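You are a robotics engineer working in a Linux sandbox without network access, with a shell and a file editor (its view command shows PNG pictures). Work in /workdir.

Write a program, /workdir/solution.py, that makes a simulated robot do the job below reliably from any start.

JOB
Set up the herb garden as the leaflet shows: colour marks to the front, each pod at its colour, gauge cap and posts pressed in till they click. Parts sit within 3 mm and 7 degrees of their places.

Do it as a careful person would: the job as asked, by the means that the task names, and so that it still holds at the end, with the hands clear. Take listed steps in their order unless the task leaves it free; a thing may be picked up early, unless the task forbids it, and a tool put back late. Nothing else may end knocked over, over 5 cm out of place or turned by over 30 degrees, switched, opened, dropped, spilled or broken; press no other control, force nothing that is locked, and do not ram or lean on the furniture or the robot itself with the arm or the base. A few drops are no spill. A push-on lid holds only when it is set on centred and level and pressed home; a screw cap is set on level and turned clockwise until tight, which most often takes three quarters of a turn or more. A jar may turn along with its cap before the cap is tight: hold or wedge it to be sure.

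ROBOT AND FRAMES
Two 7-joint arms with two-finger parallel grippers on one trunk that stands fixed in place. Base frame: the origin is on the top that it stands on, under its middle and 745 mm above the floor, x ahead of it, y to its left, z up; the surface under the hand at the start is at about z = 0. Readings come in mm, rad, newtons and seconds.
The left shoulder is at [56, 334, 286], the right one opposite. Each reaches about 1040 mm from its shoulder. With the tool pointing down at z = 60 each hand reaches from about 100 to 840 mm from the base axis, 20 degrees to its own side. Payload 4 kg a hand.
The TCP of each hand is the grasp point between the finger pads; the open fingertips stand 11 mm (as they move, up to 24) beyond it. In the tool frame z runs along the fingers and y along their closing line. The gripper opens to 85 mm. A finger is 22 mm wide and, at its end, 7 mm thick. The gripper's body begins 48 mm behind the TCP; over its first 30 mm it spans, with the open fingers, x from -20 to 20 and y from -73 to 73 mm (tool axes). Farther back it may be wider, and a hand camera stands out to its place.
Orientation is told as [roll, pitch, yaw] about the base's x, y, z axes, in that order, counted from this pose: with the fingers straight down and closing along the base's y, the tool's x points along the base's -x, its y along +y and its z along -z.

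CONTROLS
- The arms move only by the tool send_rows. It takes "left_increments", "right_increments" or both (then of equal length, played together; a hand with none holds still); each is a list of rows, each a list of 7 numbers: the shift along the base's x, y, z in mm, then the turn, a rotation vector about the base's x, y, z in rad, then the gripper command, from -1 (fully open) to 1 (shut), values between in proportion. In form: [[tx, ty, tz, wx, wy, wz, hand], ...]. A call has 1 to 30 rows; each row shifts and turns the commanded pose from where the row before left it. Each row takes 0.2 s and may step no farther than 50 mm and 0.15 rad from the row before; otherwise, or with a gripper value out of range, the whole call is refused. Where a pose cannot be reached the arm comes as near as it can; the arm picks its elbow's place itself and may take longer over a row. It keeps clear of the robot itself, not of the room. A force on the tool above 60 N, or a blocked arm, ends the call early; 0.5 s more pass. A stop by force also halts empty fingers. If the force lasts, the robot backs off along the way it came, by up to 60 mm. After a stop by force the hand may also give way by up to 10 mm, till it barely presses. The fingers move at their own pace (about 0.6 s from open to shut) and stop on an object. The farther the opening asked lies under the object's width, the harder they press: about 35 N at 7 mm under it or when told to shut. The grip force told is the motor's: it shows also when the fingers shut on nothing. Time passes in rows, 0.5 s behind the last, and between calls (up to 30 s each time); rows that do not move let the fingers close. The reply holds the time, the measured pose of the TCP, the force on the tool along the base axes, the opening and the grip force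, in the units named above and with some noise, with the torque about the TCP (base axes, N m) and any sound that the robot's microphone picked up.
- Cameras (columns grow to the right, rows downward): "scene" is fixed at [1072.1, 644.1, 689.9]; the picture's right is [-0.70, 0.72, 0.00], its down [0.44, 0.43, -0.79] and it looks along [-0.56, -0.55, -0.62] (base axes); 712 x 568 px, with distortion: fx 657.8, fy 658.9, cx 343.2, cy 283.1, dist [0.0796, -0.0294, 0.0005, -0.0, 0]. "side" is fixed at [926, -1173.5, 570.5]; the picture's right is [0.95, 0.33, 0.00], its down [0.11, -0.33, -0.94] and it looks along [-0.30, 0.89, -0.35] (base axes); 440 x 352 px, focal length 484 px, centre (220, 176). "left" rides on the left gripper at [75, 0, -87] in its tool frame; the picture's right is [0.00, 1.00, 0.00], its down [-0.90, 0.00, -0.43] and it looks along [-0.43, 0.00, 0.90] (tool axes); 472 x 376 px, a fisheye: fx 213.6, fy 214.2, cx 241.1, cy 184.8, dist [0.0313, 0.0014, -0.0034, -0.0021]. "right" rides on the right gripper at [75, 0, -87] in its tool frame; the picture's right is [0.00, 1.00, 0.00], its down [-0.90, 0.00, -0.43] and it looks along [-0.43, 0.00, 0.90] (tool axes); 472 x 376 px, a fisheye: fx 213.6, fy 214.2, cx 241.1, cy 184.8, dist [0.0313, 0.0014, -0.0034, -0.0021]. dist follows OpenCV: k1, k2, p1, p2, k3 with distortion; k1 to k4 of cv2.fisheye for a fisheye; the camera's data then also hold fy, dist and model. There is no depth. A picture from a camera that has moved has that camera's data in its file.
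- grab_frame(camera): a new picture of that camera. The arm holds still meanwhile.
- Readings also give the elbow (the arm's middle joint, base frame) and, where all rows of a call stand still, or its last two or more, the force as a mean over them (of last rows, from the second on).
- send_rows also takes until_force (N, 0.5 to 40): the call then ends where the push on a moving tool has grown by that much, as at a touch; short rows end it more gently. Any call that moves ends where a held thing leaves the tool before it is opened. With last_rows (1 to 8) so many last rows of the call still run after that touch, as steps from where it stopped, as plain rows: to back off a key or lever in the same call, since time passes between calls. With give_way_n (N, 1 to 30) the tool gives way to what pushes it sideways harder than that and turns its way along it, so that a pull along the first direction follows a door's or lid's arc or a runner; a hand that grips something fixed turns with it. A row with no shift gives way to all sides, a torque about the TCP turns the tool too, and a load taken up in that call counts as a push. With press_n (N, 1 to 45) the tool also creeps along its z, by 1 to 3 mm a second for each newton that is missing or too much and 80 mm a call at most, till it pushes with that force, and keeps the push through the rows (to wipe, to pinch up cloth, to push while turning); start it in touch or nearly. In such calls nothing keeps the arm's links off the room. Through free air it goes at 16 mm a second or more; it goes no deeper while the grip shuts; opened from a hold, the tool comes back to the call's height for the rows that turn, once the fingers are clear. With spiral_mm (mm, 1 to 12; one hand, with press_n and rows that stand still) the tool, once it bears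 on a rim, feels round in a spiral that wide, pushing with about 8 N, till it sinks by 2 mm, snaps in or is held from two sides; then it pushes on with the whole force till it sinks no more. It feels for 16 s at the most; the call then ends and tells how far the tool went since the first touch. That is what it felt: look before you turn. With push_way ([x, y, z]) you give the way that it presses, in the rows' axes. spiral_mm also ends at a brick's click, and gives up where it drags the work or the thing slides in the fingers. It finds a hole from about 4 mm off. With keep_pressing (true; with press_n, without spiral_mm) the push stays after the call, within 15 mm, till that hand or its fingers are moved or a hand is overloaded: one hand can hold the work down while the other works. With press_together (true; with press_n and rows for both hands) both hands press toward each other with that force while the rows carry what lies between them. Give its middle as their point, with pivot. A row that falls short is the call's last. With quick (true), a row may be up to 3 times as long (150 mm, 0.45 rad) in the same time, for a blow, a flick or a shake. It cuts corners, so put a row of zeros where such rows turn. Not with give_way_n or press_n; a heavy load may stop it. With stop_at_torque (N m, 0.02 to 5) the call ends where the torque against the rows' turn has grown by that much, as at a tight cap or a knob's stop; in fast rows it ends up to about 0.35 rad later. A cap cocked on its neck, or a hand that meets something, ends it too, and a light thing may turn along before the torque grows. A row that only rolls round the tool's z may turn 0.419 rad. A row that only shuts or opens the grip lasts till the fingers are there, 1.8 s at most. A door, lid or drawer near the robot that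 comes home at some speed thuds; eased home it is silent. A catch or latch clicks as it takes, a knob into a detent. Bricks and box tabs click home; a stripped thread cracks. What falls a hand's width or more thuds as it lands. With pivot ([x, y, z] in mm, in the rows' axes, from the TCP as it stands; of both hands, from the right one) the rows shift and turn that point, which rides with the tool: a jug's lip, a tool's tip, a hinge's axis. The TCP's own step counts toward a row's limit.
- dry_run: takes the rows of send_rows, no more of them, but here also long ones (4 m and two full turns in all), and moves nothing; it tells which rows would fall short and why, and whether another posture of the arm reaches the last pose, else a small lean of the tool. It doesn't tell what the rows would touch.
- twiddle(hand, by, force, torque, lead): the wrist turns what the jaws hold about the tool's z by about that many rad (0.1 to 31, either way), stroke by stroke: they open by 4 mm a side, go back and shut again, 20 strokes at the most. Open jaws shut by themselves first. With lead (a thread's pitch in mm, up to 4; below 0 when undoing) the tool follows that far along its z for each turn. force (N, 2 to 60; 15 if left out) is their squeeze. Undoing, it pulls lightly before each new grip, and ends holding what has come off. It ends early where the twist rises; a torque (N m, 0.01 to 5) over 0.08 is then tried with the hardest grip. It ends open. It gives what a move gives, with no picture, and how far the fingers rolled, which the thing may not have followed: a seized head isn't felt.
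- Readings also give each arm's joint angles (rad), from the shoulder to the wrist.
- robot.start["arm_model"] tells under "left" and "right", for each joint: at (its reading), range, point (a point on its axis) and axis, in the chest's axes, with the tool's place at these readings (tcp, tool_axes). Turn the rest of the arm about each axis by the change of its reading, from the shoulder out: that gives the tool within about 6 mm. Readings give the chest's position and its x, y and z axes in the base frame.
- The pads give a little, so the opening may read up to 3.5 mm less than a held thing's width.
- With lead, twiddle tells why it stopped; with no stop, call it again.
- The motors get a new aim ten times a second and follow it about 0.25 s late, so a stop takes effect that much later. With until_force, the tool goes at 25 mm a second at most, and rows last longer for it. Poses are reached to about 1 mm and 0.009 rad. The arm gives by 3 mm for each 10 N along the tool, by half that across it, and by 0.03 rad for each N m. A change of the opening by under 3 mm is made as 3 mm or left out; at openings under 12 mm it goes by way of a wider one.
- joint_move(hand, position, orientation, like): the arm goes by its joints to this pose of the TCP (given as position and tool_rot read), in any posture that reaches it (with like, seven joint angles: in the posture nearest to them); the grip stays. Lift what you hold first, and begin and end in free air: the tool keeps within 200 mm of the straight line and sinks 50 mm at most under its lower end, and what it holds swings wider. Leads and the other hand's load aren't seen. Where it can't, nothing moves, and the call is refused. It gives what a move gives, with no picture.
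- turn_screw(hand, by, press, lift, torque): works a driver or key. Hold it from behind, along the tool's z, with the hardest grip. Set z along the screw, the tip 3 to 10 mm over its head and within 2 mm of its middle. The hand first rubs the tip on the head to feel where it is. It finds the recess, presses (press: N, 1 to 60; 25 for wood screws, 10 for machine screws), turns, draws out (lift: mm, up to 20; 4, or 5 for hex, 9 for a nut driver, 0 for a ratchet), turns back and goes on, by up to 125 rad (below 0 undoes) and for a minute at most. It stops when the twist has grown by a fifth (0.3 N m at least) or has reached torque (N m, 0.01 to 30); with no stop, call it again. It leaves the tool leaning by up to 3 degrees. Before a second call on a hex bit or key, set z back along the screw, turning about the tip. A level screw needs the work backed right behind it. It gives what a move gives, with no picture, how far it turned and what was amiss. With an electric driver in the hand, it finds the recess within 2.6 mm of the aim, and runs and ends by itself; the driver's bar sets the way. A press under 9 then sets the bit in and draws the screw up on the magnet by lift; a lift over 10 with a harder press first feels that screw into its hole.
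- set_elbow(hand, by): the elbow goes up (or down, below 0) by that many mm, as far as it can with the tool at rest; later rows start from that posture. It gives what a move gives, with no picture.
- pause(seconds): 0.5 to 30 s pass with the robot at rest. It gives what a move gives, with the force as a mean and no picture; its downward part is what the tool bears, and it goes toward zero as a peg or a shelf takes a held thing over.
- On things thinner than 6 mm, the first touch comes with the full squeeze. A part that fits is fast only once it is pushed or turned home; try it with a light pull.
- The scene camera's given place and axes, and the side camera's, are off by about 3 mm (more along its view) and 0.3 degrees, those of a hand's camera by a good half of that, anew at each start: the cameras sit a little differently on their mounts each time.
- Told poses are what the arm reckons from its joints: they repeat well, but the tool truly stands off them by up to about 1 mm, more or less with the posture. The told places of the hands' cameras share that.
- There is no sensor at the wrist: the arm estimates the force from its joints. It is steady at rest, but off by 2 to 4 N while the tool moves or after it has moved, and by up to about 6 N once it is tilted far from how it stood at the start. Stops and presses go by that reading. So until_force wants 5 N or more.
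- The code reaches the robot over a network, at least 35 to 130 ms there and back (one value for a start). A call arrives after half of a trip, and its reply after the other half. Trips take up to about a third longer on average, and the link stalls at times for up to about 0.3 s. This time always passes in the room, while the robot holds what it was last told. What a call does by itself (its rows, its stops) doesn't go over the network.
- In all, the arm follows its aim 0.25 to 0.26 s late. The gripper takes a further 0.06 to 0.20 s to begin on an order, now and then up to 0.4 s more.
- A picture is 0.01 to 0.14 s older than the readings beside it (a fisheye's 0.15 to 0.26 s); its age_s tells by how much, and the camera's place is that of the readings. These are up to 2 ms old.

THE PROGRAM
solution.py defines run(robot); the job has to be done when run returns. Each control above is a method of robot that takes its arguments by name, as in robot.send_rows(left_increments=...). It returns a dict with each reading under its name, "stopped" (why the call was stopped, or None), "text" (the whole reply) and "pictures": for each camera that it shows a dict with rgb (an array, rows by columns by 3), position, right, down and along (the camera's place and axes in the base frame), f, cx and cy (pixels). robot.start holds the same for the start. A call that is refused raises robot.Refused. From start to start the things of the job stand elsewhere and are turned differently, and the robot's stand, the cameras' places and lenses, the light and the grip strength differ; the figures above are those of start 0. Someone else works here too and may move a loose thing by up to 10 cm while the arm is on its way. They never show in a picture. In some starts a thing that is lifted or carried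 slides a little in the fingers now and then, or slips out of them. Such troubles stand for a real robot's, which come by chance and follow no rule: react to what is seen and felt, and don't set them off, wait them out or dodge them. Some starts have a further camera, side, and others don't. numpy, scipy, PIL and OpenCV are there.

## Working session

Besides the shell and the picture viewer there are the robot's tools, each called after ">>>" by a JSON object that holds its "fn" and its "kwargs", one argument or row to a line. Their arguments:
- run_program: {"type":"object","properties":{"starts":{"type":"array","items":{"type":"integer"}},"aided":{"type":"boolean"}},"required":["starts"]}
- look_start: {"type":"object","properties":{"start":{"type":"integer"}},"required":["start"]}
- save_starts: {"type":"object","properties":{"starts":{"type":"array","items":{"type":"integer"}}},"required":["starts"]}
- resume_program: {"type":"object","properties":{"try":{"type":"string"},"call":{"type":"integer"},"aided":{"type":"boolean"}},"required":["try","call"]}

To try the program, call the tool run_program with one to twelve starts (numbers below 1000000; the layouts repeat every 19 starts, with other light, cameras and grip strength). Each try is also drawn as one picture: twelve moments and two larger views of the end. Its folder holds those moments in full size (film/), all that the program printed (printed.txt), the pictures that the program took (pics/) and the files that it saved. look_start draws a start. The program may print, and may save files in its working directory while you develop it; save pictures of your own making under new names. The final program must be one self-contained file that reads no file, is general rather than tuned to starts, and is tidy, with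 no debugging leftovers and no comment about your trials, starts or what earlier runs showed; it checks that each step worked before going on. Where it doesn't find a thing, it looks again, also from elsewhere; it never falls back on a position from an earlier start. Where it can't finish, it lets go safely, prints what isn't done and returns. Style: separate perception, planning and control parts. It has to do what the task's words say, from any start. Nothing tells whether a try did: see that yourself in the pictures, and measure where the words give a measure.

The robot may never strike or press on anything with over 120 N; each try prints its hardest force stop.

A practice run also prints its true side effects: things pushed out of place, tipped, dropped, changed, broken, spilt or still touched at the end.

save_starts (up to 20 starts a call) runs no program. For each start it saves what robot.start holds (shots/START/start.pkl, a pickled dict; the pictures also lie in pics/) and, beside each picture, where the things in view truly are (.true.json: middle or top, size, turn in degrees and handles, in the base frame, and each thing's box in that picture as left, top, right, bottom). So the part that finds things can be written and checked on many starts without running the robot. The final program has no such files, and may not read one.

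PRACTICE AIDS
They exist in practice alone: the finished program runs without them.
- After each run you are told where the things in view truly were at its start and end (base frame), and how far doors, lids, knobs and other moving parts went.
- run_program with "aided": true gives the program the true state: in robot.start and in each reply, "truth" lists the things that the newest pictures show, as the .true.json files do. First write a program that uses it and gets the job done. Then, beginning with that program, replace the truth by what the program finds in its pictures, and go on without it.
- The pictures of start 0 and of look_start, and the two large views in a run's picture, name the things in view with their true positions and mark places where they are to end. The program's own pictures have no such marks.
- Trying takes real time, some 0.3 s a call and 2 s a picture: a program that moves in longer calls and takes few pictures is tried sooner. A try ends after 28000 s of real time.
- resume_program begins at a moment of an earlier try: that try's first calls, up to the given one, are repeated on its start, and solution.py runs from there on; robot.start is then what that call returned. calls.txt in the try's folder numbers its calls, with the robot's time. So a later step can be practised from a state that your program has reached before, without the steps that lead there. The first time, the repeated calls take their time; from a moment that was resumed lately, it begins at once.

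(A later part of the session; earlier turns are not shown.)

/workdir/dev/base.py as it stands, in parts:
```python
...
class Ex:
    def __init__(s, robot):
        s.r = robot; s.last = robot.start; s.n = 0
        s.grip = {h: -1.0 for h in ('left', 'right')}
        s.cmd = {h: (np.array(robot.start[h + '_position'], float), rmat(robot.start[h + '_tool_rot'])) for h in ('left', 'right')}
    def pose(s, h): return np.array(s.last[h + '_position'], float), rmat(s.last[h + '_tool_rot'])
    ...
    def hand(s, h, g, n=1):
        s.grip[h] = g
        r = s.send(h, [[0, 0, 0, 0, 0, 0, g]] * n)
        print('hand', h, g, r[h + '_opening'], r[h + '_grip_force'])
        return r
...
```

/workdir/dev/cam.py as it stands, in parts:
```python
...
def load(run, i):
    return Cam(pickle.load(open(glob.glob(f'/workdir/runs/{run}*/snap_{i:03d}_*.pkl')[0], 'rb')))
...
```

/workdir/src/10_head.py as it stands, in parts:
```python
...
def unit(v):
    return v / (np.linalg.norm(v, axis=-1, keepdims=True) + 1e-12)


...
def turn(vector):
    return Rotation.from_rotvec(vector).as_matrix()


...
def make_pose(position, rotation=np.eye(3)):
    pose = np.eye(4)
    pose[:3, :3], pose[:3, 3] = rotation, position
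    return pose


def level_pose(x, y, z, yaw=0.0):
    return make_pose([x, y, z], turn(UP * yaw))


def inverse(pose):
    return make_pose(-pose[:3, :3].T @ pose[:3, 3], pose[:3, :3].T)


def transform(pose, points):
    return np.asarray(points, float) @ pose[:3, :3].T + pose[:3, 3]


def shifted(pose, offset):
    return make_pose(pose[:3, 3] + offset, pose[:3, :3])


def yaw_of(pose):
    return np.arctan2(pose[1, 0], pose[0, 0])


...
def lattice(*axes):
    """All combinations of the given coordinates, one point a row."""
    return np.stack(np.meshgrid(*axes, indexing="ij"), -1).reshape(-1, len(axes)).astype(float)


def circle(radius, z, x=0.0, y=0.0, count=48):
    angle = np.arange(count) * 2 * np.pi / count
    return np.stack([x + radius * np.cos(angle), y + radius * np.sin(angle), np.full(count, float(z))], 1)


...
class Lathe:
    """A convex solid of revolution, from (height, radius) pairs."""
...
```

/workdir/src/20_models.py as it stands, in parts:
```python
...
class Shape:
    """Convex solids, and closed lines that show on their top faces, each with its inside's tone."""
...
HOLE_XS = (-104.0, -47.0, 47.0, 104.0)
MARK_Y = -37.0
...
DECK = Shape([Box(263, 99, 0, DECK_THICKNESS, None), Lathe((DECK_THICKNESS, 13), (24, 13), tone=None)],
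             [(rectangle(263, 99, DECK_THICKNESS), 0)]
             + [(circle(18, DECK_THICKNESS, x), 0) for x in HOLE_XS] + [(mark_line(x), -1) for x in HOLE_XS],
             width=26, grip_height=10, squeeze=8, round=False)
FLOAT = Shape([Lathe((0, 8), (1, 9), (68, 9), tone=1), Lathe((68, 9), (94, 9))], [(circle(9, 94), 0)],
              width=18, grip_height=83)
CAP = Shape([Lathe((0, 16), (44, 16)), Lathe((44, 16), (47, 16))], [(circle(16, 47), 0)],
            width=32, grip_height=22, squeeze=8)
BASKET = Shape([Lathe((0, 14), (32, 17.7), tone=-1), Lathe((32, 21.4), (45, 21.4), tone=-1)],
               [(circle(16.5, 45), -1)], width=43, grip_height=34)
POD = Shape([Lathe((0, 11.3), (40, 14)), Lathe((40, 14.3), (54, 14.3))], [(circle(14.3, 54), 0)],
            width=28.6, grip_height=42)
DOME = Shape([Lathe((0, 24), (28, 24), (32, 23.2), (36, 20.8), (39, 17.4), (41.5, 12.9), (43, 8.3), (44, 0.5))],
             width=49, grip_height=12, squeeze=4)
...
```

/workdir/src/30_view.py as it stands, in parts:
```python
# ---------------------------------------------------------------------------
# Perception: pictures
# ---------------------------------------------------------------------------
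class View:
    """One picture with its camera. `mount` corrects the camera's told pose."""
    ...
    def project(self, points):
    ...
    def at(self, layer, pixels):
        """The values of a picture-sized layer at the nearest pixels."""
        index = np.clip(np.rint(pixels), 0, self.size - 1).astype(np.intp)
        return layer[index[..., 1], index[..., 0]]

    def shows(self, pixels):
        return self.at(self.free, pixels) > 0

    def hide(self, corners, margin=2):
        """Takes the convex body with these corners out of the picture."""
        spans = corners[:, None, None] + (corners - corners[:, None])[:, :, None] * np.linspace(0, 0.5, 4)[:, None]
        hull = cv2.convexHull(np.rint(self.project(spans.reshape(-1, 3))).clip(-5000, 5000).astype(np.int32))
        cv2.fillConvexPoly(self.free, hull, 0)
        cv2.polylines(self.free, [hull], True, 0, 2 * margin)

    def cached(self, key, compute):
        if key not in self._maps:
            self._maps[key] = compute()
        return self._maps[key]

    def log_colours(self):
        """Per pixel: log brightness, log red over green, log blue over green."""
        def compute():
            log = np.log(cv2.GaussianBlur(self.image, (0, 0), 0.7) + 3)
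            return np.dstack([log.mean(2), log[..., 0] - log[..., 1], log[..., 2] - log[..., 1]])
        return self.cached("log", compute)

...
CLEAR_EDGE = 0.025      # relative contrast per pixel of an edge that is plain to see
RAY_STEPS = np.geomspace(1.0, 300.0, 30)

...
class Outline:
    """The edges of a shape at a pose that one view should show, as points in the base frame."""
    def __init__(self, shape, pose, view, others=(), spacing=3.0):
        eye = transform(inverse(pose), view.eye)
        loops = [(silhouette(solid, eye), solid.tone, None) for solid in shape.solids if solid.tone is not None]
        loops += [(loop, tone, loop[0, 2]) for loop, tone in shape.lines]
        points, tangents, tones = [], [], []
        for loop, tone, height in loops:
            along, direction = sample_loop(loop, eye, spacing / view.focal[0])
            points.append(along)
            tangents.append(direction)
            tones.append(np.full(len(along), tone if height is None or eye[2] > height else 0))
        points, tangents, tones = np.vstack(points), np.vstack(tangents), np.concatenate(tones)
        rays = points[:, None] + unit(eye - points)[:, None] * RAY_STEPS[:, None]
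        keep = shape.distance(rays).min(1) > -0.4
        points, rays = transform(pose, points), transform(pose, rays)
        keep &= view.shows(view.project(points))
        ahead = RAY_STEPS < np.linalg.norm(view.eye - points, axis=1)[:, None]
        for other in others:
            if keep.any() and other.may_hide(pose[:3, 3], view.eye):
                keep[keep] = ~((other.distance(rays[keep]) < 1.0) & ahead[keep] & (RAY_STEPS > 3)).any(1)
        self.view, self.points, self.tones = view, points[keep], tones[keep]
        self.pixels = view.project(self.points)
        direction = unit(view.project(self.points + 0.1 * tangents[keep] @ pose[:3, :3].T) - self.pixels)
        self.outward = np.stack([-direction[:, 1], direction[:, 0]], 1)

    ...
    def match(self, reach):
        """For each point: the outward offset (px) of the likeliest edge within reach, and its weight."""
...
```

View /workdir/tmp/a.png

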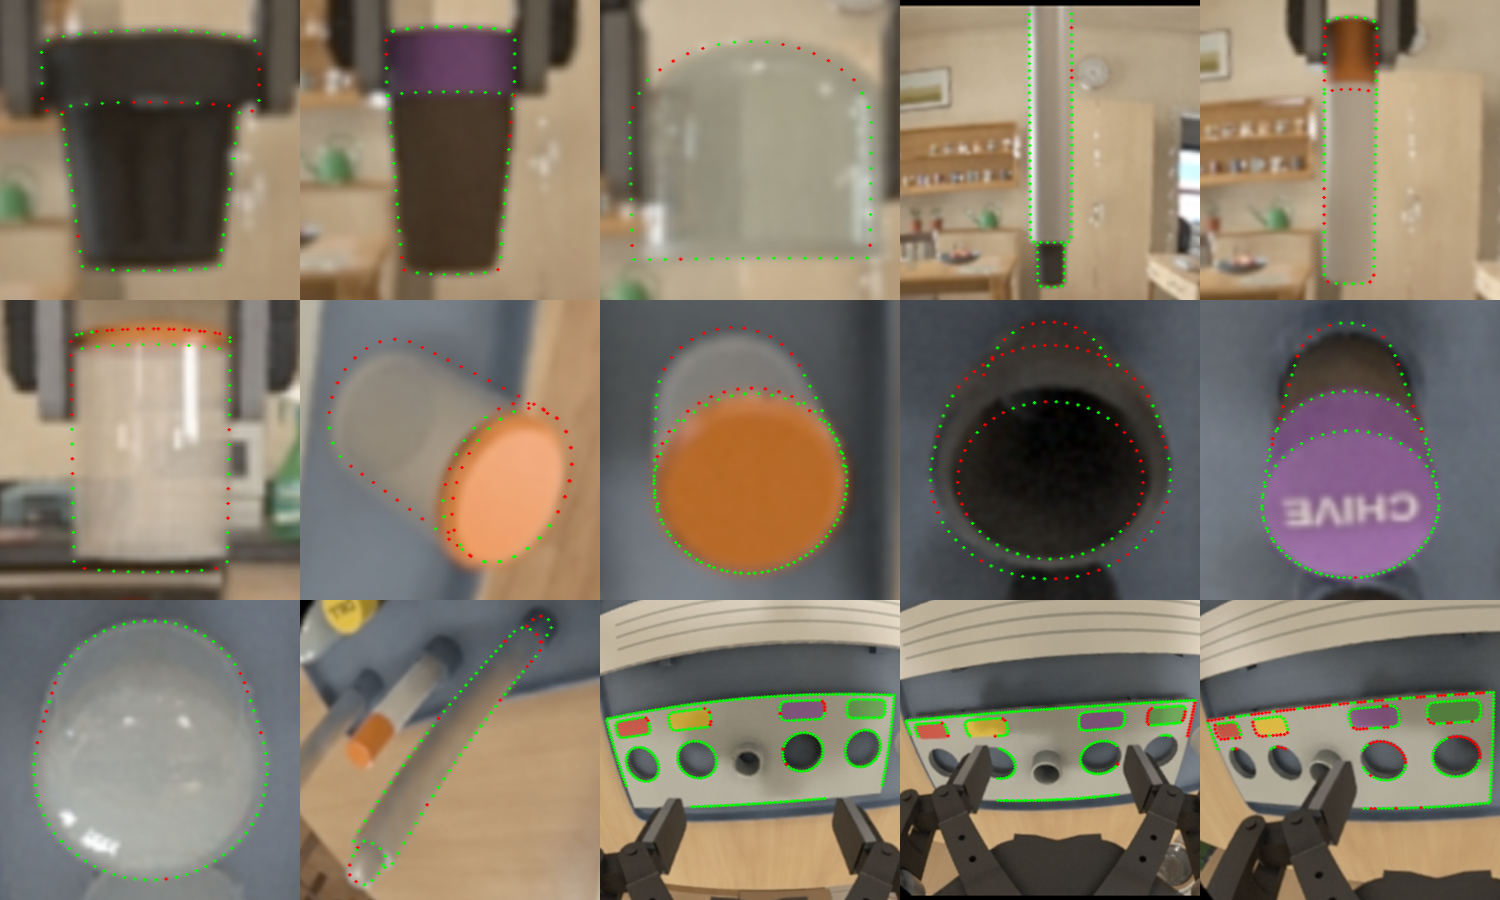

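```bash
cd /workdir; python3 - <<'EOF'
import re
s=open('src/20_models.py').read()
s=s.replace("circle(18, DECK","circle(18.25, DECK").replace("(68, 9)","(70, 9)").replace("circle(16.5, 45)","circle(17.5, 45)")
s=s.replace("CAP = Shape([Lathe((0, 16), (44, 16)), Lathe((44, 16), (47, 16))], [(circle(16, 47), 0)],","CAP = Shape([Lathe((0, 15.7), (43, 15.7)), Lathe((43, 16.2), (46, 16.2))],")
s=s.replace("(32, 23.2), (36, 20.8), (39, 17.4), (41.5, 12.9), (43, 8.3)","(32, 22.8), (36, 20), (39, 16.6), (41.5, 12.2), (43, 7.9)")
s+='''LEAFLET_LEAN = 0.48
LEAFLET = Shape([Box(430, 304, -3, 0, 1)], round=False)


class Body:
    """A thing in the room. It rides with its parent, which is another body or a hand."""

    def __init__(self, name, shape, pose, colour=None):
        self.name, self.shape, self.colour = name, shape, colour
        self.parent, self.local = None, pose

    @property
    def pose(self):
        return self.local if self.parent is None else self.parent.pose @ self.local

    @pose.setter
    def pose(self, pose):
        self.local = pose if self.parent is None else inverse(self.parent.pose) @ pose

    @property
    def middle(self):
        return transform(self.pose, self.shape.middle)

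    def attach(self, parent):
        pose, self.parent = self.pose, parent
        self.pose = pose

    def distance(self, points):
        return self.shape.distance(transform(inverse(self.pose), points))

    def hides(self, points, eye):
        """Which of the points lie behind this body."""
        span = np.linalg.norm(eye - points, axis=1)
        sight, offset = unit(eye - points), self.middle - points
        nearest = (offset * sight).sum(1)
        hidden = np.linalg.norm(offset - sight * nearest[:, None], axis=1) < self.shape.radius + 2
        if hidden.any():
            steps = nearest[hidden, None] + self.shape.radius * np.linspace(-1, 1, 28)
            rays = points[hidden, None] + sight[hidden, None] * np.clip(steps, 4, span[hidden, None])[..., None]
            hidden[hidden] = self.distance(rays).min(1) < 1.0
        return hidden


# ---------------------------------------------------------------------------
# Models: the hand, in its tool frame
# ---------------------------------------------------------------------------

FULL_OPENING = 85.0
PAD_HALF_WIDTH = 11.0
WRIST_LENGTH = 310.0
UPPER_ARM, FOREARM = 421.0, 314.0


def tip_depth(opening):
    """How far the fingertips stand beyond the TCP."""
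    return np.sqrt(57.0 ** 2 - (opening / 2 - 5.5) ** 2) - 32.7


def hand_blocks(opening):
    """The corners of the convex pieces of the hand that its own camera sees."""
    gap, tip = opening / 2, tip_depth(opening)
    pieces = [np.vstack([lattice((-11, 11), (gap, gap + 7.5), (tip,)),
                         lattice((-11, 11), (gap, gap + 14.5), (tip - 5, tip - 40))]),
              np.vstack([lattice((-15, 15), (gap + 2, gap + 22), (tip - 37,)),
                         lattice((-20, 20), (gap, gap + 33), (tip - 46,)), lattice((-20, 20), (6, 74), (-85,))])]
    return pieces + [piece * [1, -1, 1] for piece in pieces] + [lattice((-20, 20), (-45, 45), (-47, -90))]


def hand_balls(opening):
    """The hand and the wrist as balls: rows of x, y, z and radius."""
    gap, tip = opening / 2, tip_depth(opening)
    side = np.vstack([lattice((-11, 0, 11), (gap, gap + 7.5), (tip, tip - 12, tip - 26), (0,)),
                      lattice((-11, 0, 11), (gap + 14,), (tip - 5, tip - 18, tip - 32), (0,)),
                      [[0, gap + 17, tip - 52, 15], [0, gap / 2 + 36, tip / 2 - 66, 15], [0, 53, -80, 15],
                       [0, gap / 2 + 12, -60, 20], [0, 18, -72, 24], [60, 28, -158, 24]]])
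    middle = [[0, 0, -115, 41], [-42, 0, -103, 26], [82, 0, -101, 23], [55, 0, -117, 12], [60, 0, -158, 24]]
    wrist = [[0, 0, z, 46] for z in np.linspace(-160, -WRIST_LENGTH - 20, 5)]
    return np.vstack([side, side * [1, -1, 1, 1], middle, wrist])


'''
s=s.replace("squeeze=8, round=False)\n\n\nLEAFLET_LEAN","squeeze=8, round=False)\nLEAFLET_LEAN")
open('src/20_models.py','w').write(s)
s=open('src/30_view.py').read()
a=s.index("        points, rays = transform(pose, points), transform(pose, rays)"); b=s.index("        self.view, self.points, self.tones")
s=s[:a]+'''        points = transform(pose, points)
        keep &= view.shows(view.project(points))
        for other in others:
            keep[keep] = ~other.hides(points[keep], view.eye)
'''+s[b:]
s=s.replace("np.geomspace(1.0, 300.0, 30)","np.geomspace(1.0, 120.0, 16)")
open('src/30_view.py','w').write(s)
EOF
cat > src/40_search.py <<'EOF'
# ---------------------------------------------------------------------------
# Perception: colours, and the search for things
# ---------------------------------------------------------------------------

# log(red / green) and log(blue / green), counted from those of the wooden top
HUES = {"green": (-0.75, -0.35), "red": (0.70, 0.19), "purple": (0.18, 0.80), "yellow": (-0.06, -0.69),
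        "orange": (0.40, -0.58), "blue": (-0.35, 0.50), "pale": (-0.23, 0.29)}
POD_COLOURS = ("green", "purple", "yellow", "red")
WORK_AREA = ((-100.0, 900.0), (-860.0, 860.0))


def ramp(value, low, high):
    return np.clip((value - low) / (high - low), 0, 1)


def wood_colour(view, middle):
    """The colour of the wooden top in this camera, taken round a point on it."""
    spots = lattice(np.arange(-300, 300, 10), np.arange(-300, 300, 10), (0,)) + [*middle[:2], 0]
    pixels = view.project(spots)
    colours = view.at(view.log_colours(), pixels[view.shows(pixels)])
    colours = colours[(colours[:, 1] - colours[:, 2] > 0.45) & (colours[:, 0] > 3.5)]
    return np.median(colours, axis=0) if len(colours) > 20 else np.float32([4.7, 0.29, -0.4])


def likeness(view, colour):
    """Per pixel, from 0 to 1: how much it looks like the named colour."""
    def compute():
        relative = view.log_colours() - view.wood
        light, hue = relative[..., 0], relative[..., 1:]
        if colour == "dark":
            return ramp(light, -0.7, -1.2) * ramp(hue[..., 1], 0.55, 0.4)
        aim = np.array(HUES[colour])
        share = hue @ aim / (aim @ aim)
        aside = np.linalg.norm(hue - share[..., None] * aim, axis=2)
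        if colour == "pale":
            return ramp(share, 0.35, 0.65) * ramp(share, 1.55, 1.3) * ramp(aside, 0.2, 0.1) * ramp(light, -0.6, -0.2)
        if colour == "blue":
            return ramp(share, 0.7, 0.85) * ramp(aside, 0.2, 0.1) * ramp(light, -1.5, -1.0)
        return ramp(share, 0.3, 0.65) * ramp(aside, 0.3, 0.15) * ramp(light, -1.5, -1.0)
    return view.cached(colour, lambda: compute().astype(np.float32))


def seen_colour(views, colour, points):
    """How far the views that show the points agree that they have the colour; NaN if none shows them."""
    total, seen = np.zeros(points.shape[:-1]), np.zeros(points.shape[:-1])
    least = np.ones(points.shape[:-1])
    for view in views:
        pixels = view.project(points)
        shown, value = view.shows(pixels), view.at(likeness(view, colour), pixels)
        total += value * shown
        seen += shown
        least = np.where(shown, np.minimum(least, value), least)
    return np.where(seen > 0, (total / np.maximum(seen, 1) + least) / 2, np.nan)


def slab(length, width, z, x=0.0, y=0.0):
    return lattice(np.linspace(-length, length, int(length / 8) + 2) / 2 + x,
                   np.linspace(-width, width, int(width / 8) + 2) / 2 + y, (z,))


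def rim(length, width, z):
    points = slab(length, width, z)
    return points[(np.abs(points[:, 0]) > length / 2 - 1) | (np.abs(points[:, 1]) > width / 2 - 1)]


def disc(radius, z):
    return np.vstack([circle(radius, z, count=10), circle(radius / 2, z, count=5)])


def leaflet_pattern():
    rows = [(z, z * np.tan(LEAFLET_LEAN)) for z in (15, 90, 165, 240)]
    pattern = [("pale", 0.25, slab(410, 0, z, 0, y)) for z, y in rows]
    pattern += [("pale", -0.15, lattice((-245, -230, 230, 245), (y,), (z,))) for z, y in rows]
    return pattern + [("pale", -0.4, slab(410, 0, 0, 0, -16)), ("pale", -0.3, slab(410, 0, 290, 0, 151))]


def pod_pattern(colour):
    return [(colour, 1, disc(10, 54)), (colour, -1, circle(24, 54, count=12))]


# A pattern lists level sets of points of a standing thing that should (weight
# above 0) or should not (below 0) have a colour.
TANK_PATTERN = [("pale", 0.6, rim(316, 100, 70)), ("pale", 0.4, slab(316, 100, 30)), ("pale", -0.8, rim(354, 136, 70))]
DECK_PATTERN = ([("pale", 0.6, slab(250, 16, 8, 0, 34)), ("pale", -0.3, rim(285, 121, 8)),
                 ("pale", -0.4, np.vstack([disc(10, 8) + [x, 0, 0] for x in HOLE_XS]))]
                + [(colour, 0.6, np.vstack([slab(24, 6, 8, x, MARK_Y) for x in HOLE_XS])) for colour in POD_COLOURS])
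LAMP_PATTERN = [("pale", 1, slab(310, 32, 20)), ("pale", -0.9, rim(350, 76, 20))]
FLOAT_PATTERN = [("orange", 0.5, disc(5, 90)), ("orange", 0.5, disc(5, 77)), ("orange", -1, circle(17, 90, count=12))]
CAP_PATTERN = [("orange", 1, disc(11, 45)), ("orange", -1, circle(26, 45, count=12))]
BASKET_PATTERN = [("dark", 0.6, disc(16, 43)), ("dark", 0.4, disc(10, 12)), ("dark", -0.7, circle(30, 43, count=12))]
DOME_PATTERN = [("pale", 0.6, disc(16, 32)), ("pale", 0.4, disc(16, 12)), ("pale", -0.7, circle(33, 28, count=12))]


def pattern_score(views, pattern, pose):
    scores = [seen_colour(views, colour, transform(pose, points)) for colour, _, points in pattern]
    return sum(weight * np.nansum(score) / max(np.isfinite(score).sum(), 1)
               for (_, weight, _), score in zip(pattern, scores))


def scan(views, pattern, floor, area=WORK_AREA, turning=False, count=6, cell=4.0):
    """The poses, standing at the height `floor`, where the pattern suits the pictures best."""
    xs, ys = np.arange(*area[0], cell), np.arange(*area[1], cell)
    layers = []
    for colour, _, points in pattern:
        spots = lattice(xs, ys, (floor + points[0, 2],)).reshape(len(xs), len(ys), 3)
        layers.append(np.nan_to_num(seen_colour(views, colour, spots)).astype(np.float32))
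    half = int(max(np.hypot(*points[:, :2].T).max() for _, _, points in pattern) / cell) + 1
    best, best_yaw = np.full(layers[0].shape, -np.inf), np.zeros(layers[0].shape)
    for yaw in np.radians(np.arange(0, 360, 4)) if turning else [0.0]:
        score = 0
        for layer, (_, weight, points) in zip(layers, pattern):
            kernel = np.zeros((2 * half + 1,) * 2, np.float32)
            index = np.rint(points @ turn(UP * yaw).T / cell).astype(int) + half
            np.add.at(kernel, (index[:, 0], index[:, 1]), weight / len(points))
            score = score + cv2.filter2D(layer, -1, kernel, borderType=cv2.BORDER_CONSTANT)
        best_yaw[score > best] = yaw
        best = np.maximum(best, score)
    best = best + 1e-3 * ndimage.gaussian_filter(best, 2)
    peaks = np.argwhere((best == ndimage.maximum_filter(best, int(36 / cell) | 1)) & (best > 0.1))
    peaks = peaks[np.argsort(-best[tuple(peaks.T)])[:count]]
    return [(best[i, j], level_pose(xs[i], ys[j], floor, best_yaw[i, j])) for i, j in peaks]


def slide_to_edges(shape, pose, views, span, step, others=(), yaws=(0.0,)):
    """Tries level shifts within `span` and the given turns; gives the best edge score and its pose."""
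    steps = np.arange(-span, span + step / 2, step)
    offsets, results = lattice(steps, steps, (0,)), []
    for yaw in yaws:
        turned = make_pose(pose[:3, 3], turn(UP * yaw) @ pose[:3, :3])
        score, count = np.zeros(len(offsets)), 0
        for view in views:
            per_mm = view.focal[0] / np.linalg.norm(view.eye - pose[:3, 3])
            outline = Outline(shape, turned, view, others, spacing=max(3.0, shape.radius * per_mm / 12))
            if len(outline.points):
                score += outline.score(offsets, 0.6 if step * per_mm < 2 else 1.3)
                count += len(outline.points)
        best = np.argmax(score - 1e-3 * np.linalg.norm(offsets, axis=1))
        results.append((score[best] / max(count, 10), shifted(turned, offsets[best])))
    return max(results, key=lambda result: result[0])


EOF
cat > dev/load.py <<'EOF'
import sys,pickle,glob,time,json
for f in sorted(glob.glob('/workdir/src/[0-9]*.py')): exec(compile(open(f).read(),f,'exec'))
np.set_printoptions(precision=2,suppress=True,linewidth=200)
def overlay(shape,pose,v,size=360,others=(),pad=6):
    o=Outline(shape,pose,v,others)
    if len(o.pixels)==0: return np.zeros((size,size,3),np.uint8)
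    gap,w=o.match(1.5)
    lo,hi=o.pixels.min(0)-pad,o.pixels.max(0)+pad; c=(lo+hi)/2; s=size/(hi-lo).max()
    A=np.array([[s,0,size/2-s*c[0]],[0,s,size/2-s*c[1]]])
    im=cv2.warpAffine((255*(v.image[...,::-1].clip(0,255)/255)**0.7*(0.6+0.4*v.free[...,None])).astype(np.uint8),A,(size,size),flags=cv2.INTER_CUBIC)
    for p,g,ww in zip(o.pixels,gap,w):
        q=(p*s+A[:,2]); cv2.circle(im,(int(q[0]*16),int(q[1]*16)),16,(0,255,0) if abs(g)<.7 and ww>.15 else (0,0,255),-1,cv2.LINE_AA,4)
    return im
def sheet(ims,cols,name='/workdir/tmp/a.png'):
    ims=list(ims)
    while len(ims)%cols: ims.append(ims[0]*0)
    cv2.imwrite(name,np.vstack([np.hstack(ims[i:i+cols]) for i in range(0,len(ims),cols)]))
def shot(i):
    s = pickle.load(open(f'/workdir/shots/{i}/start.pkl', 'rb')); d = {}
    for c in s['pictures']:
        for o in json.load(open(f'/workdir/shots/{i}/pics/000_{c}.true.json'))['things']: d[(o['name'], tuple(o['centre']))] = o
    return s, list(d.values())
EOF
cat > tmp/t.py <<'EOF'
exec(open('dev/load.py').read())
def start_views(s):
    vs=[]; T={h:make_pose(s[h+'_position'],Rotation.from_euler('xyz',s[h+'_tool_rot']).as_matrix()@FINGERS_DOWN) for h in('left','right')}
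    mid=(T['left'][:3,3]+T['right'][:3,3])/2
    for n,p in s['pictures'].items():
        v=View(p)
        for h in T:
            if n==h:
                for b in hand_blocks(85): v.hide(transform(T[h],b))
            elif n not in T:
                v.hide(transform(T[h],lattice((-25,25),(-75,75),(12,-100)))); v.hide(transform(T[h],lattice((-55,95),(-45,45),(-85,-360))))
        v.wood=wood_colour(v,mid); vs.append(v)
    return vs
if __name__=='__main__':
  for i in range(19):
    s,th=shot(i); vs=start_views(s); t=time.time(); out=[]
    for name,pat,fl,turning in [('herb garden tank',TANK_PATTERN,0,1),('planting deck',DECK_PATTERN,12,1),('grow lamp',LAMP_PATTERN,18,1),('level float',FLOAT_PATTERN,4,0),('pod basket',BASKET_PATTERN,4,0),('pod dome',DOME_PATTERN,4,0)]+[(n+' pod',pod_pattern(c),4,0) for n,c in zip(('basil','chive','dill','chilli'),POD_COLOURS)]:
        r=scan(vs,pat,fl,turning=turning,count=10); tr=[o for o in th if o['name']==name]
        good=[(sc,min(np.linalg.norm(p[:2,3]-o['centre'][:2]) for o in tr)) for sc,p in r]
        g=[x for x in good if x[1]<14]; b=[x for x in good if x[1]>=14]
        out.append(f"{name.replace('pod','').split()[-1][:4]} {'' if len(g)==len(tr) else 'MISS'}{min([x[0] for x in g],default=0)*100:.0f}/{max([x[0] for x in b],default=0)*100:.0f} e{max([x[1] for x in g],default=0):.0f}")
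    r=scan(vs,leaflet_pattern(),0,turning=True,count=2); r2=scan(vs,CAP_PATTERN,4,count=2)
    print(i,' | '.join(out),'leaf',[(round(a,2),p[:2,3].astype(int).tolist(),int(np.degrees(yaw_of(p)))) for a,p in r[:1]],round(r[1][0],2),'cap',[round(a,2) for a,p in r2],round(time.time()-t))
EOF
cp tmp/t.py dev/scan_test.py; python3 tmp/t.py | sed 's/np.float64//g'
```

```text
0 tank 76/65 e5 | deck 87/63 e2 | lamp 81/64 e4 | floa 25/29 e4 | bask 58/45 e8 | dome MISS61/76 e10 | basi 38/14 e2 | chiv 69/11 e5 | dill 31/21 e2 | chil 39/0 e2 leaf [((0.63), [292, 16], 80)] 0.58 cap [(0.46), (0.25)] 15
1 tank 77/50 e2 | deck 70/53 e4 | lamp 78/58 e9 | floa 22/44 e3 | bask MISS52/58 e4 | dome 78/76 e7 | basi 69/11 e3 | chiv 89/16 e3 | dill 54/14 e3 | chil 67/16 e4 leaf [((0.76), [256, 16], 88)] 0.65 cap [(0.51), (0.43)] 15
2 tank 78/58 e1 | deck 62/57 e3 | lamp 82/81 e5 | floa 30/34 e4 | bask 71/64 e4 | dome 83/84 e6 | basi 74/11 e3 | chiv 83/11 e4 | dill 79/10 e1 | chil 77/11 e3 leaf [((0.83), [284, -52], 88)] 0.51 cap [(0.34), (0.22)] 15
3 tank 77/57 e1 | deck 77/54 e1 | lamp 82/69 e9 | floa 31/40 e2 | bask 39/67 e4 | dome 79/76 e4 | basi 65/10 e2 | chiv 88/13 e2 | dill 65/10 e3 | chil 81/11 e4 leaf [((0.79), [312, -8], 84)] 0.55 cap [(0.32), (0.25)] 14
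4 tank 67/50 e1 | deck 81/59 e6 | lamp 83/67 e5 | floa 30/17 e4 | bask MISS51/62 e4 | dome MISS66/83 e5 | basi 55/20 e2 | chiv 81/20 e3 | dill 58/12 e1 | chil 59/13 e3 leaf [((0.84), [308, 36], 84)] 0.56 cap [(0.43), (0.27)] 14
5 tank 72/65 e2 | deck 50/55 e4 | lamp 84/65 e5 | floa 25/15 e3 | bask 64/61 e3 | dome 81/76 e4 | basi 55/14 e1 | chiv 84/16 e2 | dill 44/14 e3 | chil 57/14 e3 leaf [((0.87), [284, 52], 92)] 0.65 cap [(0.25)] 14
6 tank 80/59 e4 | deck 71/52 e1 | lamp 88/72 e2 | floa 27/47 e1 | bask 77/27 e4 | dome 76/70 e5 | basi 84/12 e5 | chiv 89/11 e1 | dill 74/0 e5 | chil 91/14 e5 leaf [((0.78), [296, 8], 92)] 0.64 cap [(0.42), (0.24)] 14
7 tank 71/53 e2 | deck 66/51 e6 | lamp 89/61 e6 | floa 37/71 e5 | bask 50/69 e9 | dome 70/78 e6 | basi 58/14 e3 | chiv 84/16 e4 | dill 58/18 e7 | chil 63/12 e5 leaf [((0.84), [292, 40], 92)] 0.48 cap [(0.56), (0.55)] 14
8 tank 74/59 e0 | deck 69/49 e5 | lamp 84/60 e8 | floa 33/73 e1 | bask 69/67 e4 | dome 69/67 e8 | basi 83/11 e4 | chiv 88/18 e2 | dill 90/11 e1 | chil 88/0 e3 leaf [((0.84), [320, -36], 88)] 0.54 cap [(0.58), (0.58)] 15
9 tank 82/57 e1 | deck 69/52 e2 | lamp 85/61 e5 | floa 42/36 e5 | bask 75/68 e4 | dome 79/83 e6 | basi 70/13 e3 | chiv 90/15 e4 | dill 70/13 e6 | chil 80/16 e7 leaf [((0.7), [292, 32], 80)] 0.55 cap [(0.39), (0.15)] 15
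10 tank 69/60 e4 | deck 80/57 e5 | lamp 79/74 e1 | floa 31/23 e4 | bask 60/73 e3 | dome MISS0/76 e0 | basi 55/14 e1 | chiv 86/14 e3 | dill 60/0 e3 | chil 53/12 e3 leaf [((0.74), [312, -28], 88)] 0.56 cap [(0.56), (0.37)] 15
11 tank 75/58 e1 | deck 90/70 e2 | lamp 85/63 e1 | floa 28/61 e1 | bask 73/79 e5 | dome 64/78 e8 | basi 57/0 e3 | chiv 83/11 e2 | dill 45/13 e7 | chil 65/39 e2 leaf [((0.7), [296, 44], 92)] 0.49 cap [(0.6), (0.47)] 14
12 tank 78/57 e1 | deck 64/49 e2 | lamp 84/64 e6 | floa 54/59 e3 | bask 71/66 e6 | dome 75/80 e4 | basi 72/10 e4 | chiv 91/13 e4 | dill 64/17 e4 | chil 82/11 e4 leaf [((0.77), [300, 20], 92)] 0.59 cap [(0.48), (0.48)] 15
13 tank 82/67 e2 | deck 77/51 e3 | lamp 83/63 e1 | floa MISS0/78 e0 | bask 51/42 e4 | dome MISS69/74 e5 | basi 47/11 e5 | chiv 78/11 e5 | dill 35/26 e5 | chil 38/0 e5 leaf [((0.82), [288, -16], 92)] 0.49 cap [(0.58), (0.53)] 14
14 tank 69/52 e4 | deck 70/51 e4 | lamp 84/79 e6 | floa 30/38 e2 | bask 66/77 e6 | dome 76/76 e5 | basi 71/11 e1 | chiv 85/12 e5 | dill 75/12 e6 | chil 71/65 e1 leaf [((0.77), [304, 52], 92)] 0.48 cap [(0.34), (0.18)] 15
15 tank 75/61 e2 | deck 61/50 e4 | lamp 83/70 e5 | floa 44/0 e1 | bask 59/44 e5 | dome 70/76 e4 | basi 86/14 e4 | chiv 89/11 e2 | dill 86/0 e4 | chil 86/17 e5 leaf [((0.75), [280, -68], 84)] 0.51 cap [(0.22), (0.12)] 15
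16 tank 79/61 e2 | deck MISS0/47 e0 | lamp 62/74 e13 | floa 48/64 e3 | bask 48/62 e6 | dome 66/84 e5 | basi 77/15 e3 | chiv 86/22 e3 | dill 79/16 e3 | chil 70/20 e3 leaf [((0.76), [280, -128], 48)] 0.58 cap [(0.27), (0.26)] 15
17 tank 81/55 e5 | deck 66/51 e6 | lamp 81/65 e7 | floa 52/24 e1 | bask 53/30 e1 | dome MISS66/71 e3 | basi 71/14 e4 | chiv 90/10 e2 | dill 74/25 e2 | chil 76/0 e1 leaf [((0.79), [280, 44], 96)] 0.78 cap [(0.46), (0.41)] 15
18 tank 73/50 e1 | deck 78/56 e3 | lamp 85/54 e9 | floa 51/62 e2 | bask 72/68 e4 | dome MISS69/73 e9 | basi 82/11 e4 | chiv 90/15 e3 | dill 86/14 e2 | chil 87/20 e3 leaf [((0.84), [280, 12], 96)] 0.65 cap [(0.6), (0.54)] 15
```

```bash
cd /workdir; ls; wc -l src/* dev/*; cat src/10_head.py src/20_models.py
```

```text
dev
pics
runs
shots
solution.py
src
start0
tmp
  116 src/10_head.py
  138 src/20_models.py
  225 src/30_view.py
  141 src/40_search.py
   38 dev/base.py
   64 dev/cam.py
   16 dev/dims.py
   38 dev/ex1.py
   51 dev/ex2.py
   23 dev/ex3.py
   22 dev/load.py
   14 dev/mont.py
   23 dev/scan_test.py
  909 total
"""Assembles the worktop herb garden in the leaflet's order.

Sections: geometry, models (parts and hand), perception, planning, control, job.
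Units are mm, rad and N. A pose is a 4 x 4 matrix in the base frame. A part's
frame has its origin in the middle of its underside and z upward; the front of
the tank and of the deck is their -y side.
"""
from dataclasses import dataclass, field

import cv2
import numpy as np
from scipy import ndimage
from scipy.spatial.transform import Rotation

# ---------------------------------------------------------------------------
# Geometry
# ---------------------------------------------------------------------------

UP = np.array([0.0, 0.0, 1.0])
FINGERS_DOWN = np.diag([-1.0, 1.0, -1.0])


def unit(v):
    return v / (np.linalg.norm(v, axis=-1, keepdims=True) + 1e-12)


def wrap(angle):
    return (angle + np.pi) % (2 * np.pi) - np.pi


def turn(vector):
    return Rotation.from_rotvec(vector).as_matrix()


def turn_between(first, second):
    """Rotation vector that takes the orientation `first` to `second`."""
    return Rotation.from_matrix(second[:3, :3] @ first[:3, :3].T).as_rotvec()


def make_pose(position, rotation=np.eye(3)):
    pose = np.eye(4)
    pose[:3, :3], pose[:3, 3] = rotation, position
    return pose


def level_pose(x, y, z, yaw=0.0):
    return make_pose([x, y, z], turn(UP * yaw))


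def inverse(pose):
    return make_pose(-pose[:3, :3].T @ pose[:3, 3], pose[:3, :3].T)


def transform(pose, points):
    return np.asarray(points, float) @ pose[:3, :3].T + pose[:3, 3]


def shifted(pose, offset):
    return make_pose(pose[:3, 3] + offset, pose[:3, :3])


def yaw_of(pose):
    return np.arctan2(pose[1, 0], pose[0, 0])


def lean_of(pose):
    return np.arccos(np.clip(pose[2, 2], -1, 1))


def lattice(*axes):
    """All combinations of the given coordinates, one point a row."""
    return np.stack(np.meshgrid(*axes, indexing="ij"), -1).reshape(-1, len(axes)).astype(float)


def circle(radius, z, x=0.0, y=0.0, count=48):
    angle = np.arange(count) * 2 * np.pi / count
    return np.stack([x + radius * np.cos(angle), y + radius * np.sin(angle), np.full(count, float(z))], 1)


def rectangle(length, width, z, x=0.0, y=0.0):
    return np.array([[x + a * length / 2, y + b * width / 2, z] for a, b in ((1, -1), (1, 1), (-1, 1), (-1, -1))])


def outside_distance(excess):
    """Signed distance from how far a point exceeds a solid's extents (last axis)."""
    return np.linalg.norm(np.maximum(excess, 0), axis=-1) + np.minimum(excess.max(-1), 0)


class Box:
    """A cuboid. `tone` is +1 for things lighter than what is round them, -1 for darker ones."""

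    def __init__(self, length, width, bottom, top, tone=0):
        self.middle = np.array([0, 0, (bottom + top) / 2])
        self.half = np.array([length, width, top - bottom]) / 2
        self.vertices = self.middle + self.half * lattice((-1, 1), (-1, 1), (-1, 1))
        self.tone = tone

    def distance(self, points):
        return outside_distance(np.abs(points - self.middle) - self.half)


class Lathe:
    """A convex solid of revolution, from (height, radius) pairs."""

    def __init__(self, *profile, tone=0):
        self.heights, self.radii = np.array(profile, float).T
        self.vertices = np.vstack([circle(radius, z) for z, radius in profile])
        self.tone = tone

    def distance(self, points):
        z = points[..., 2]
        radial = np.hypot(points[..., 0], points[..., 1]) - np.interp(z, self.heights, self.radii)
        axial = np.maximum(self.heights[0] - z, z - self.heights[-1])
        return outside_distance(np.stack([radial, axial], -1))


# ---------------------------------------------------------------------------
# Models: the parts
# ---------------------------------------------------------------------------

@dataclass
class Shape:
    """Convex solids, and closed lines that show on their top faces, each with its inside's tone."""
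    solids: list
    lines: list = field(default_factory=list)
    width: float = 0.0          # across the jaws
    grip_height: float = 0.0    # the fingertips reach down to here
    squeeze: float = 3.0        # the jaws are asked for this much under the width
    round: bool = True

    def __post_init__(self):
        self.vertices = np.vstack([solid.vertices for solid in self.solids])
        self.height = self.vertices[:, 2].max()
        self.middle = UP * self.height / 2
        self.radius = np.linalg.norm(self.vertices - self.middle, axis=1).max()

    def distance(self, points):
        return np.min([solid.distance(points) for solid in self.solids], axis=0)


def mark_line(x):
    corners = [circle(5, DECK_THICKNESS, x + 13.5 * a, MARK_Y + 3 * b, 16) for a, b in lattice((-1, 1), (-1, 1))]
    corners = np.vstack(corners)
    return corners[cv2.convexHull(corners[:, :2].astype(np.float32), returnPoints=False)[:, 0]]


TANK_HEIGHT = 70.0
TANK_FLOOR = 4.0
POST_XS = (-148.5, 148.5)
DECK_THICKNESS = 8.0
HOLE_XS = (-104.0, -47.0, 47.0, 104.0)
MARK_Y = -37.0
TRAY_FLOOR = 4.0

TANK = Shape([Box(330, 112, 0, TANK_HEIGHT, 1)],
             [(rectangle(330, 112, TANK_HEIGHT), 1), (rectangle(264, 100, TANK_HEIGHT), -1)]
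             + [(circle(6.6, TANK_HEIGHT, x), -1) for x in POST_XS], round=False)
DECK = Shape([Box(263, 99, 0, DECK_THICKNESS, None), Lathe((DECK_THICKNESS, 13), (24, 13), tone=None)],
             [(rectangle(263, 99, DECK_THICKNESS), 0)]
             + [(circle(18.25, DECK_THICKNESS, x), 0) for x in HOLE_XS] + [(mark_line(x), -1) for x in HOLE_XS],
             width=26, grip_height=10, squeeze=8, round=False)
FLOAT = Shape([Lathe((0, 8), (1, 9), (70, 9), tone=1), Lathe((70, 9), (94, 9))], [(circle(9, 94), 0)],
              width=18, grip_height=83)
CAP = Shape([Lathe((0, 15.7), (43, 15.7)), Lathe((43, 16.2), (46, 16.2))],
            width=32, grip_height=22, squeeze=8)
BASKET = Shape([Lathe((0, 14), (32, 17.7), tone=-1), Lathe((32, 21.4), (45, 21.4), tone=-1)],
               [(circle(17.5, 45), -1)], width=43, grip_height=34)
POD = Shape([Lathe((0, 11.3), (40, 14)), Lathe((40, 14.3), (54, 14.3))], [(circle(14.3, 54), 0)],
            width=28.6, grip_height=42)
DOME = Shape([Lathe((0, 24), (28, 24), (32, 22.8), (36, 20), (39, 16.6), (41.5, 12.2), (43, 7.9), (44, 0.5))],
             width=49, grip_height=12, squeeze=4)
POST = Shape([Lathe((0, 5.5), (1, 6), (20, 6), tone=-1), Lathe((20, 9), (164, 9)), Lathe((164, 6), (172, 6), (176, 4))],
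             width=18, grip_height=134, squeeze=8)
LAMP = Shape([Box(324, 48, 0, 20, 1)], [(rectangle(324, 48, 20), 1)], width=48, grip_height=3, squeeze=8, round=False)
LEAFLET_LEAN = 0.48
LEAFLET = Shape([Box(430, 304, -3, 0, 1)], round=False)


class Body:
    """A thing in the room. It rides with its parent, which is another body or a hand."""

    def __init__(self, name, shape, pose, colour=None):
        self.name, self.shape, self.colour = name, shape, colour
        self.parent, self.local = None, pose

    @property
    def pose(self):
        return self.local if self.parent is None else self.parent.pose @ self.local

    @pose.setter
    def pose(self, pose):
        self.local = pose if self.parent is None else inverse(self.parent.pose) @ pose

    @property
    def middle(self):
        return transform(self.pose, self.shape.middle)

    def attach(self, parent):
        pose, self.parent = self.pose, parent
        self.pose = pose

    def distance(self, points):
        return self.shape.distance(transform(inverse(self.pose), points))

    def hides(self, points, eye):
        """Which of the points lie behind this body."""
        span = np.linalg.norm(eye - points, axis=1)
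        sight, offset = unit(eye - points), self.middle - points
        nearest = (offset * sight).sum(1)
        hidden = np.linalg.norm(offset - sight * nearest[:, None], axis=1) < self.shape.radius + 2
        if hidden.any():
            steps = nearest[hidden, None] + self.shape.radius * np.linspace(-1, 1, 28)
            rays = points[hidden, None] + sight[hidden, None] * np.clip(steps, 4, span[hidden, None])[..., None]
            hidden[hidden] = self.distance(rays).min(1) < 1.0
        return hidden


# ---------------------------------------------------------------------------
# Models: the hand, in its tool frame
# ---------------------------------------------------------------------------

FULL_OPENING = 85.0
PAD_HALF_WIDTH = 11.0
WRIST_LENGTH = 310.0
UPPER_ARM, FOREARM = 421.0, 314.0


def tip_depth(opening):
    """How far the fingertips stand beyond the TCP."""
    return np.sqrt(57.0 ** 2 - (opening / 2 - 5.5) ** 2) - 32.7


def hand_blocks(opening):
    """The corners of the convex pieces of the hand that its own camera sees."""
    gap, tip = opening / 2, tip_depth(opening)
    pieces = [np.vstack([lattice((-11, 11), (gap, gap + 7.5), (tip,)),
                         lattice((-11, 11), (gap, gap + 14.5), (tip - 5, tip - 40))]),
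              np.vstack([lattice((-15, 15), (gap + 2, gap + 22), (tip - 37,)),
                         lattice((-20, 20), (gap, gap + 33), (tip - 46,)), lattice((-20, 20), (6, 74), (-85,))])]
    return pieces + [piece * [1, -1, 1] for piece in pieces] + [lattice((-20, 20), (-45, 45), (-47, -90))]


def hand_balls(opening):
    """The hand and the wrist as balls: rows of x, y, z and radius."""
    gap, tip = opening / 2, tip_depth(opening)
    side = np.vstack([lattice((-11, 0, 11), (gap, gap + 7.5), (tip, tip - 12, tip - 26), (0,)),
                      lattice((-11, 0, 11), (gap + 14,), (tip - 5, tip - 18, tip - 32), (0,)),
                      [[0, gap + 17, tip - 52, 15], [0, gap / 2 + 36, tip / 2 - 66, 15], [0, 53, -80, 15],
                       [0, gap / 2 + 12, -60, 20], [0, 18, -72, 24], [60, 28, -158, 24]]])
    middle = [[0, 0, -115, 41], [-42, 0, -103, 26], [82, 0, -101, 23], [55, 0, -117, 12], [60, 0, -158, 24]]
    wrist = [[0, 0, z, 46] for z in np.linspace(-160, -WRIST_LENGTH - 20, 5)]
    return np.vstack([side, side * [1, -1, 1, 1], middle, wrist])
```

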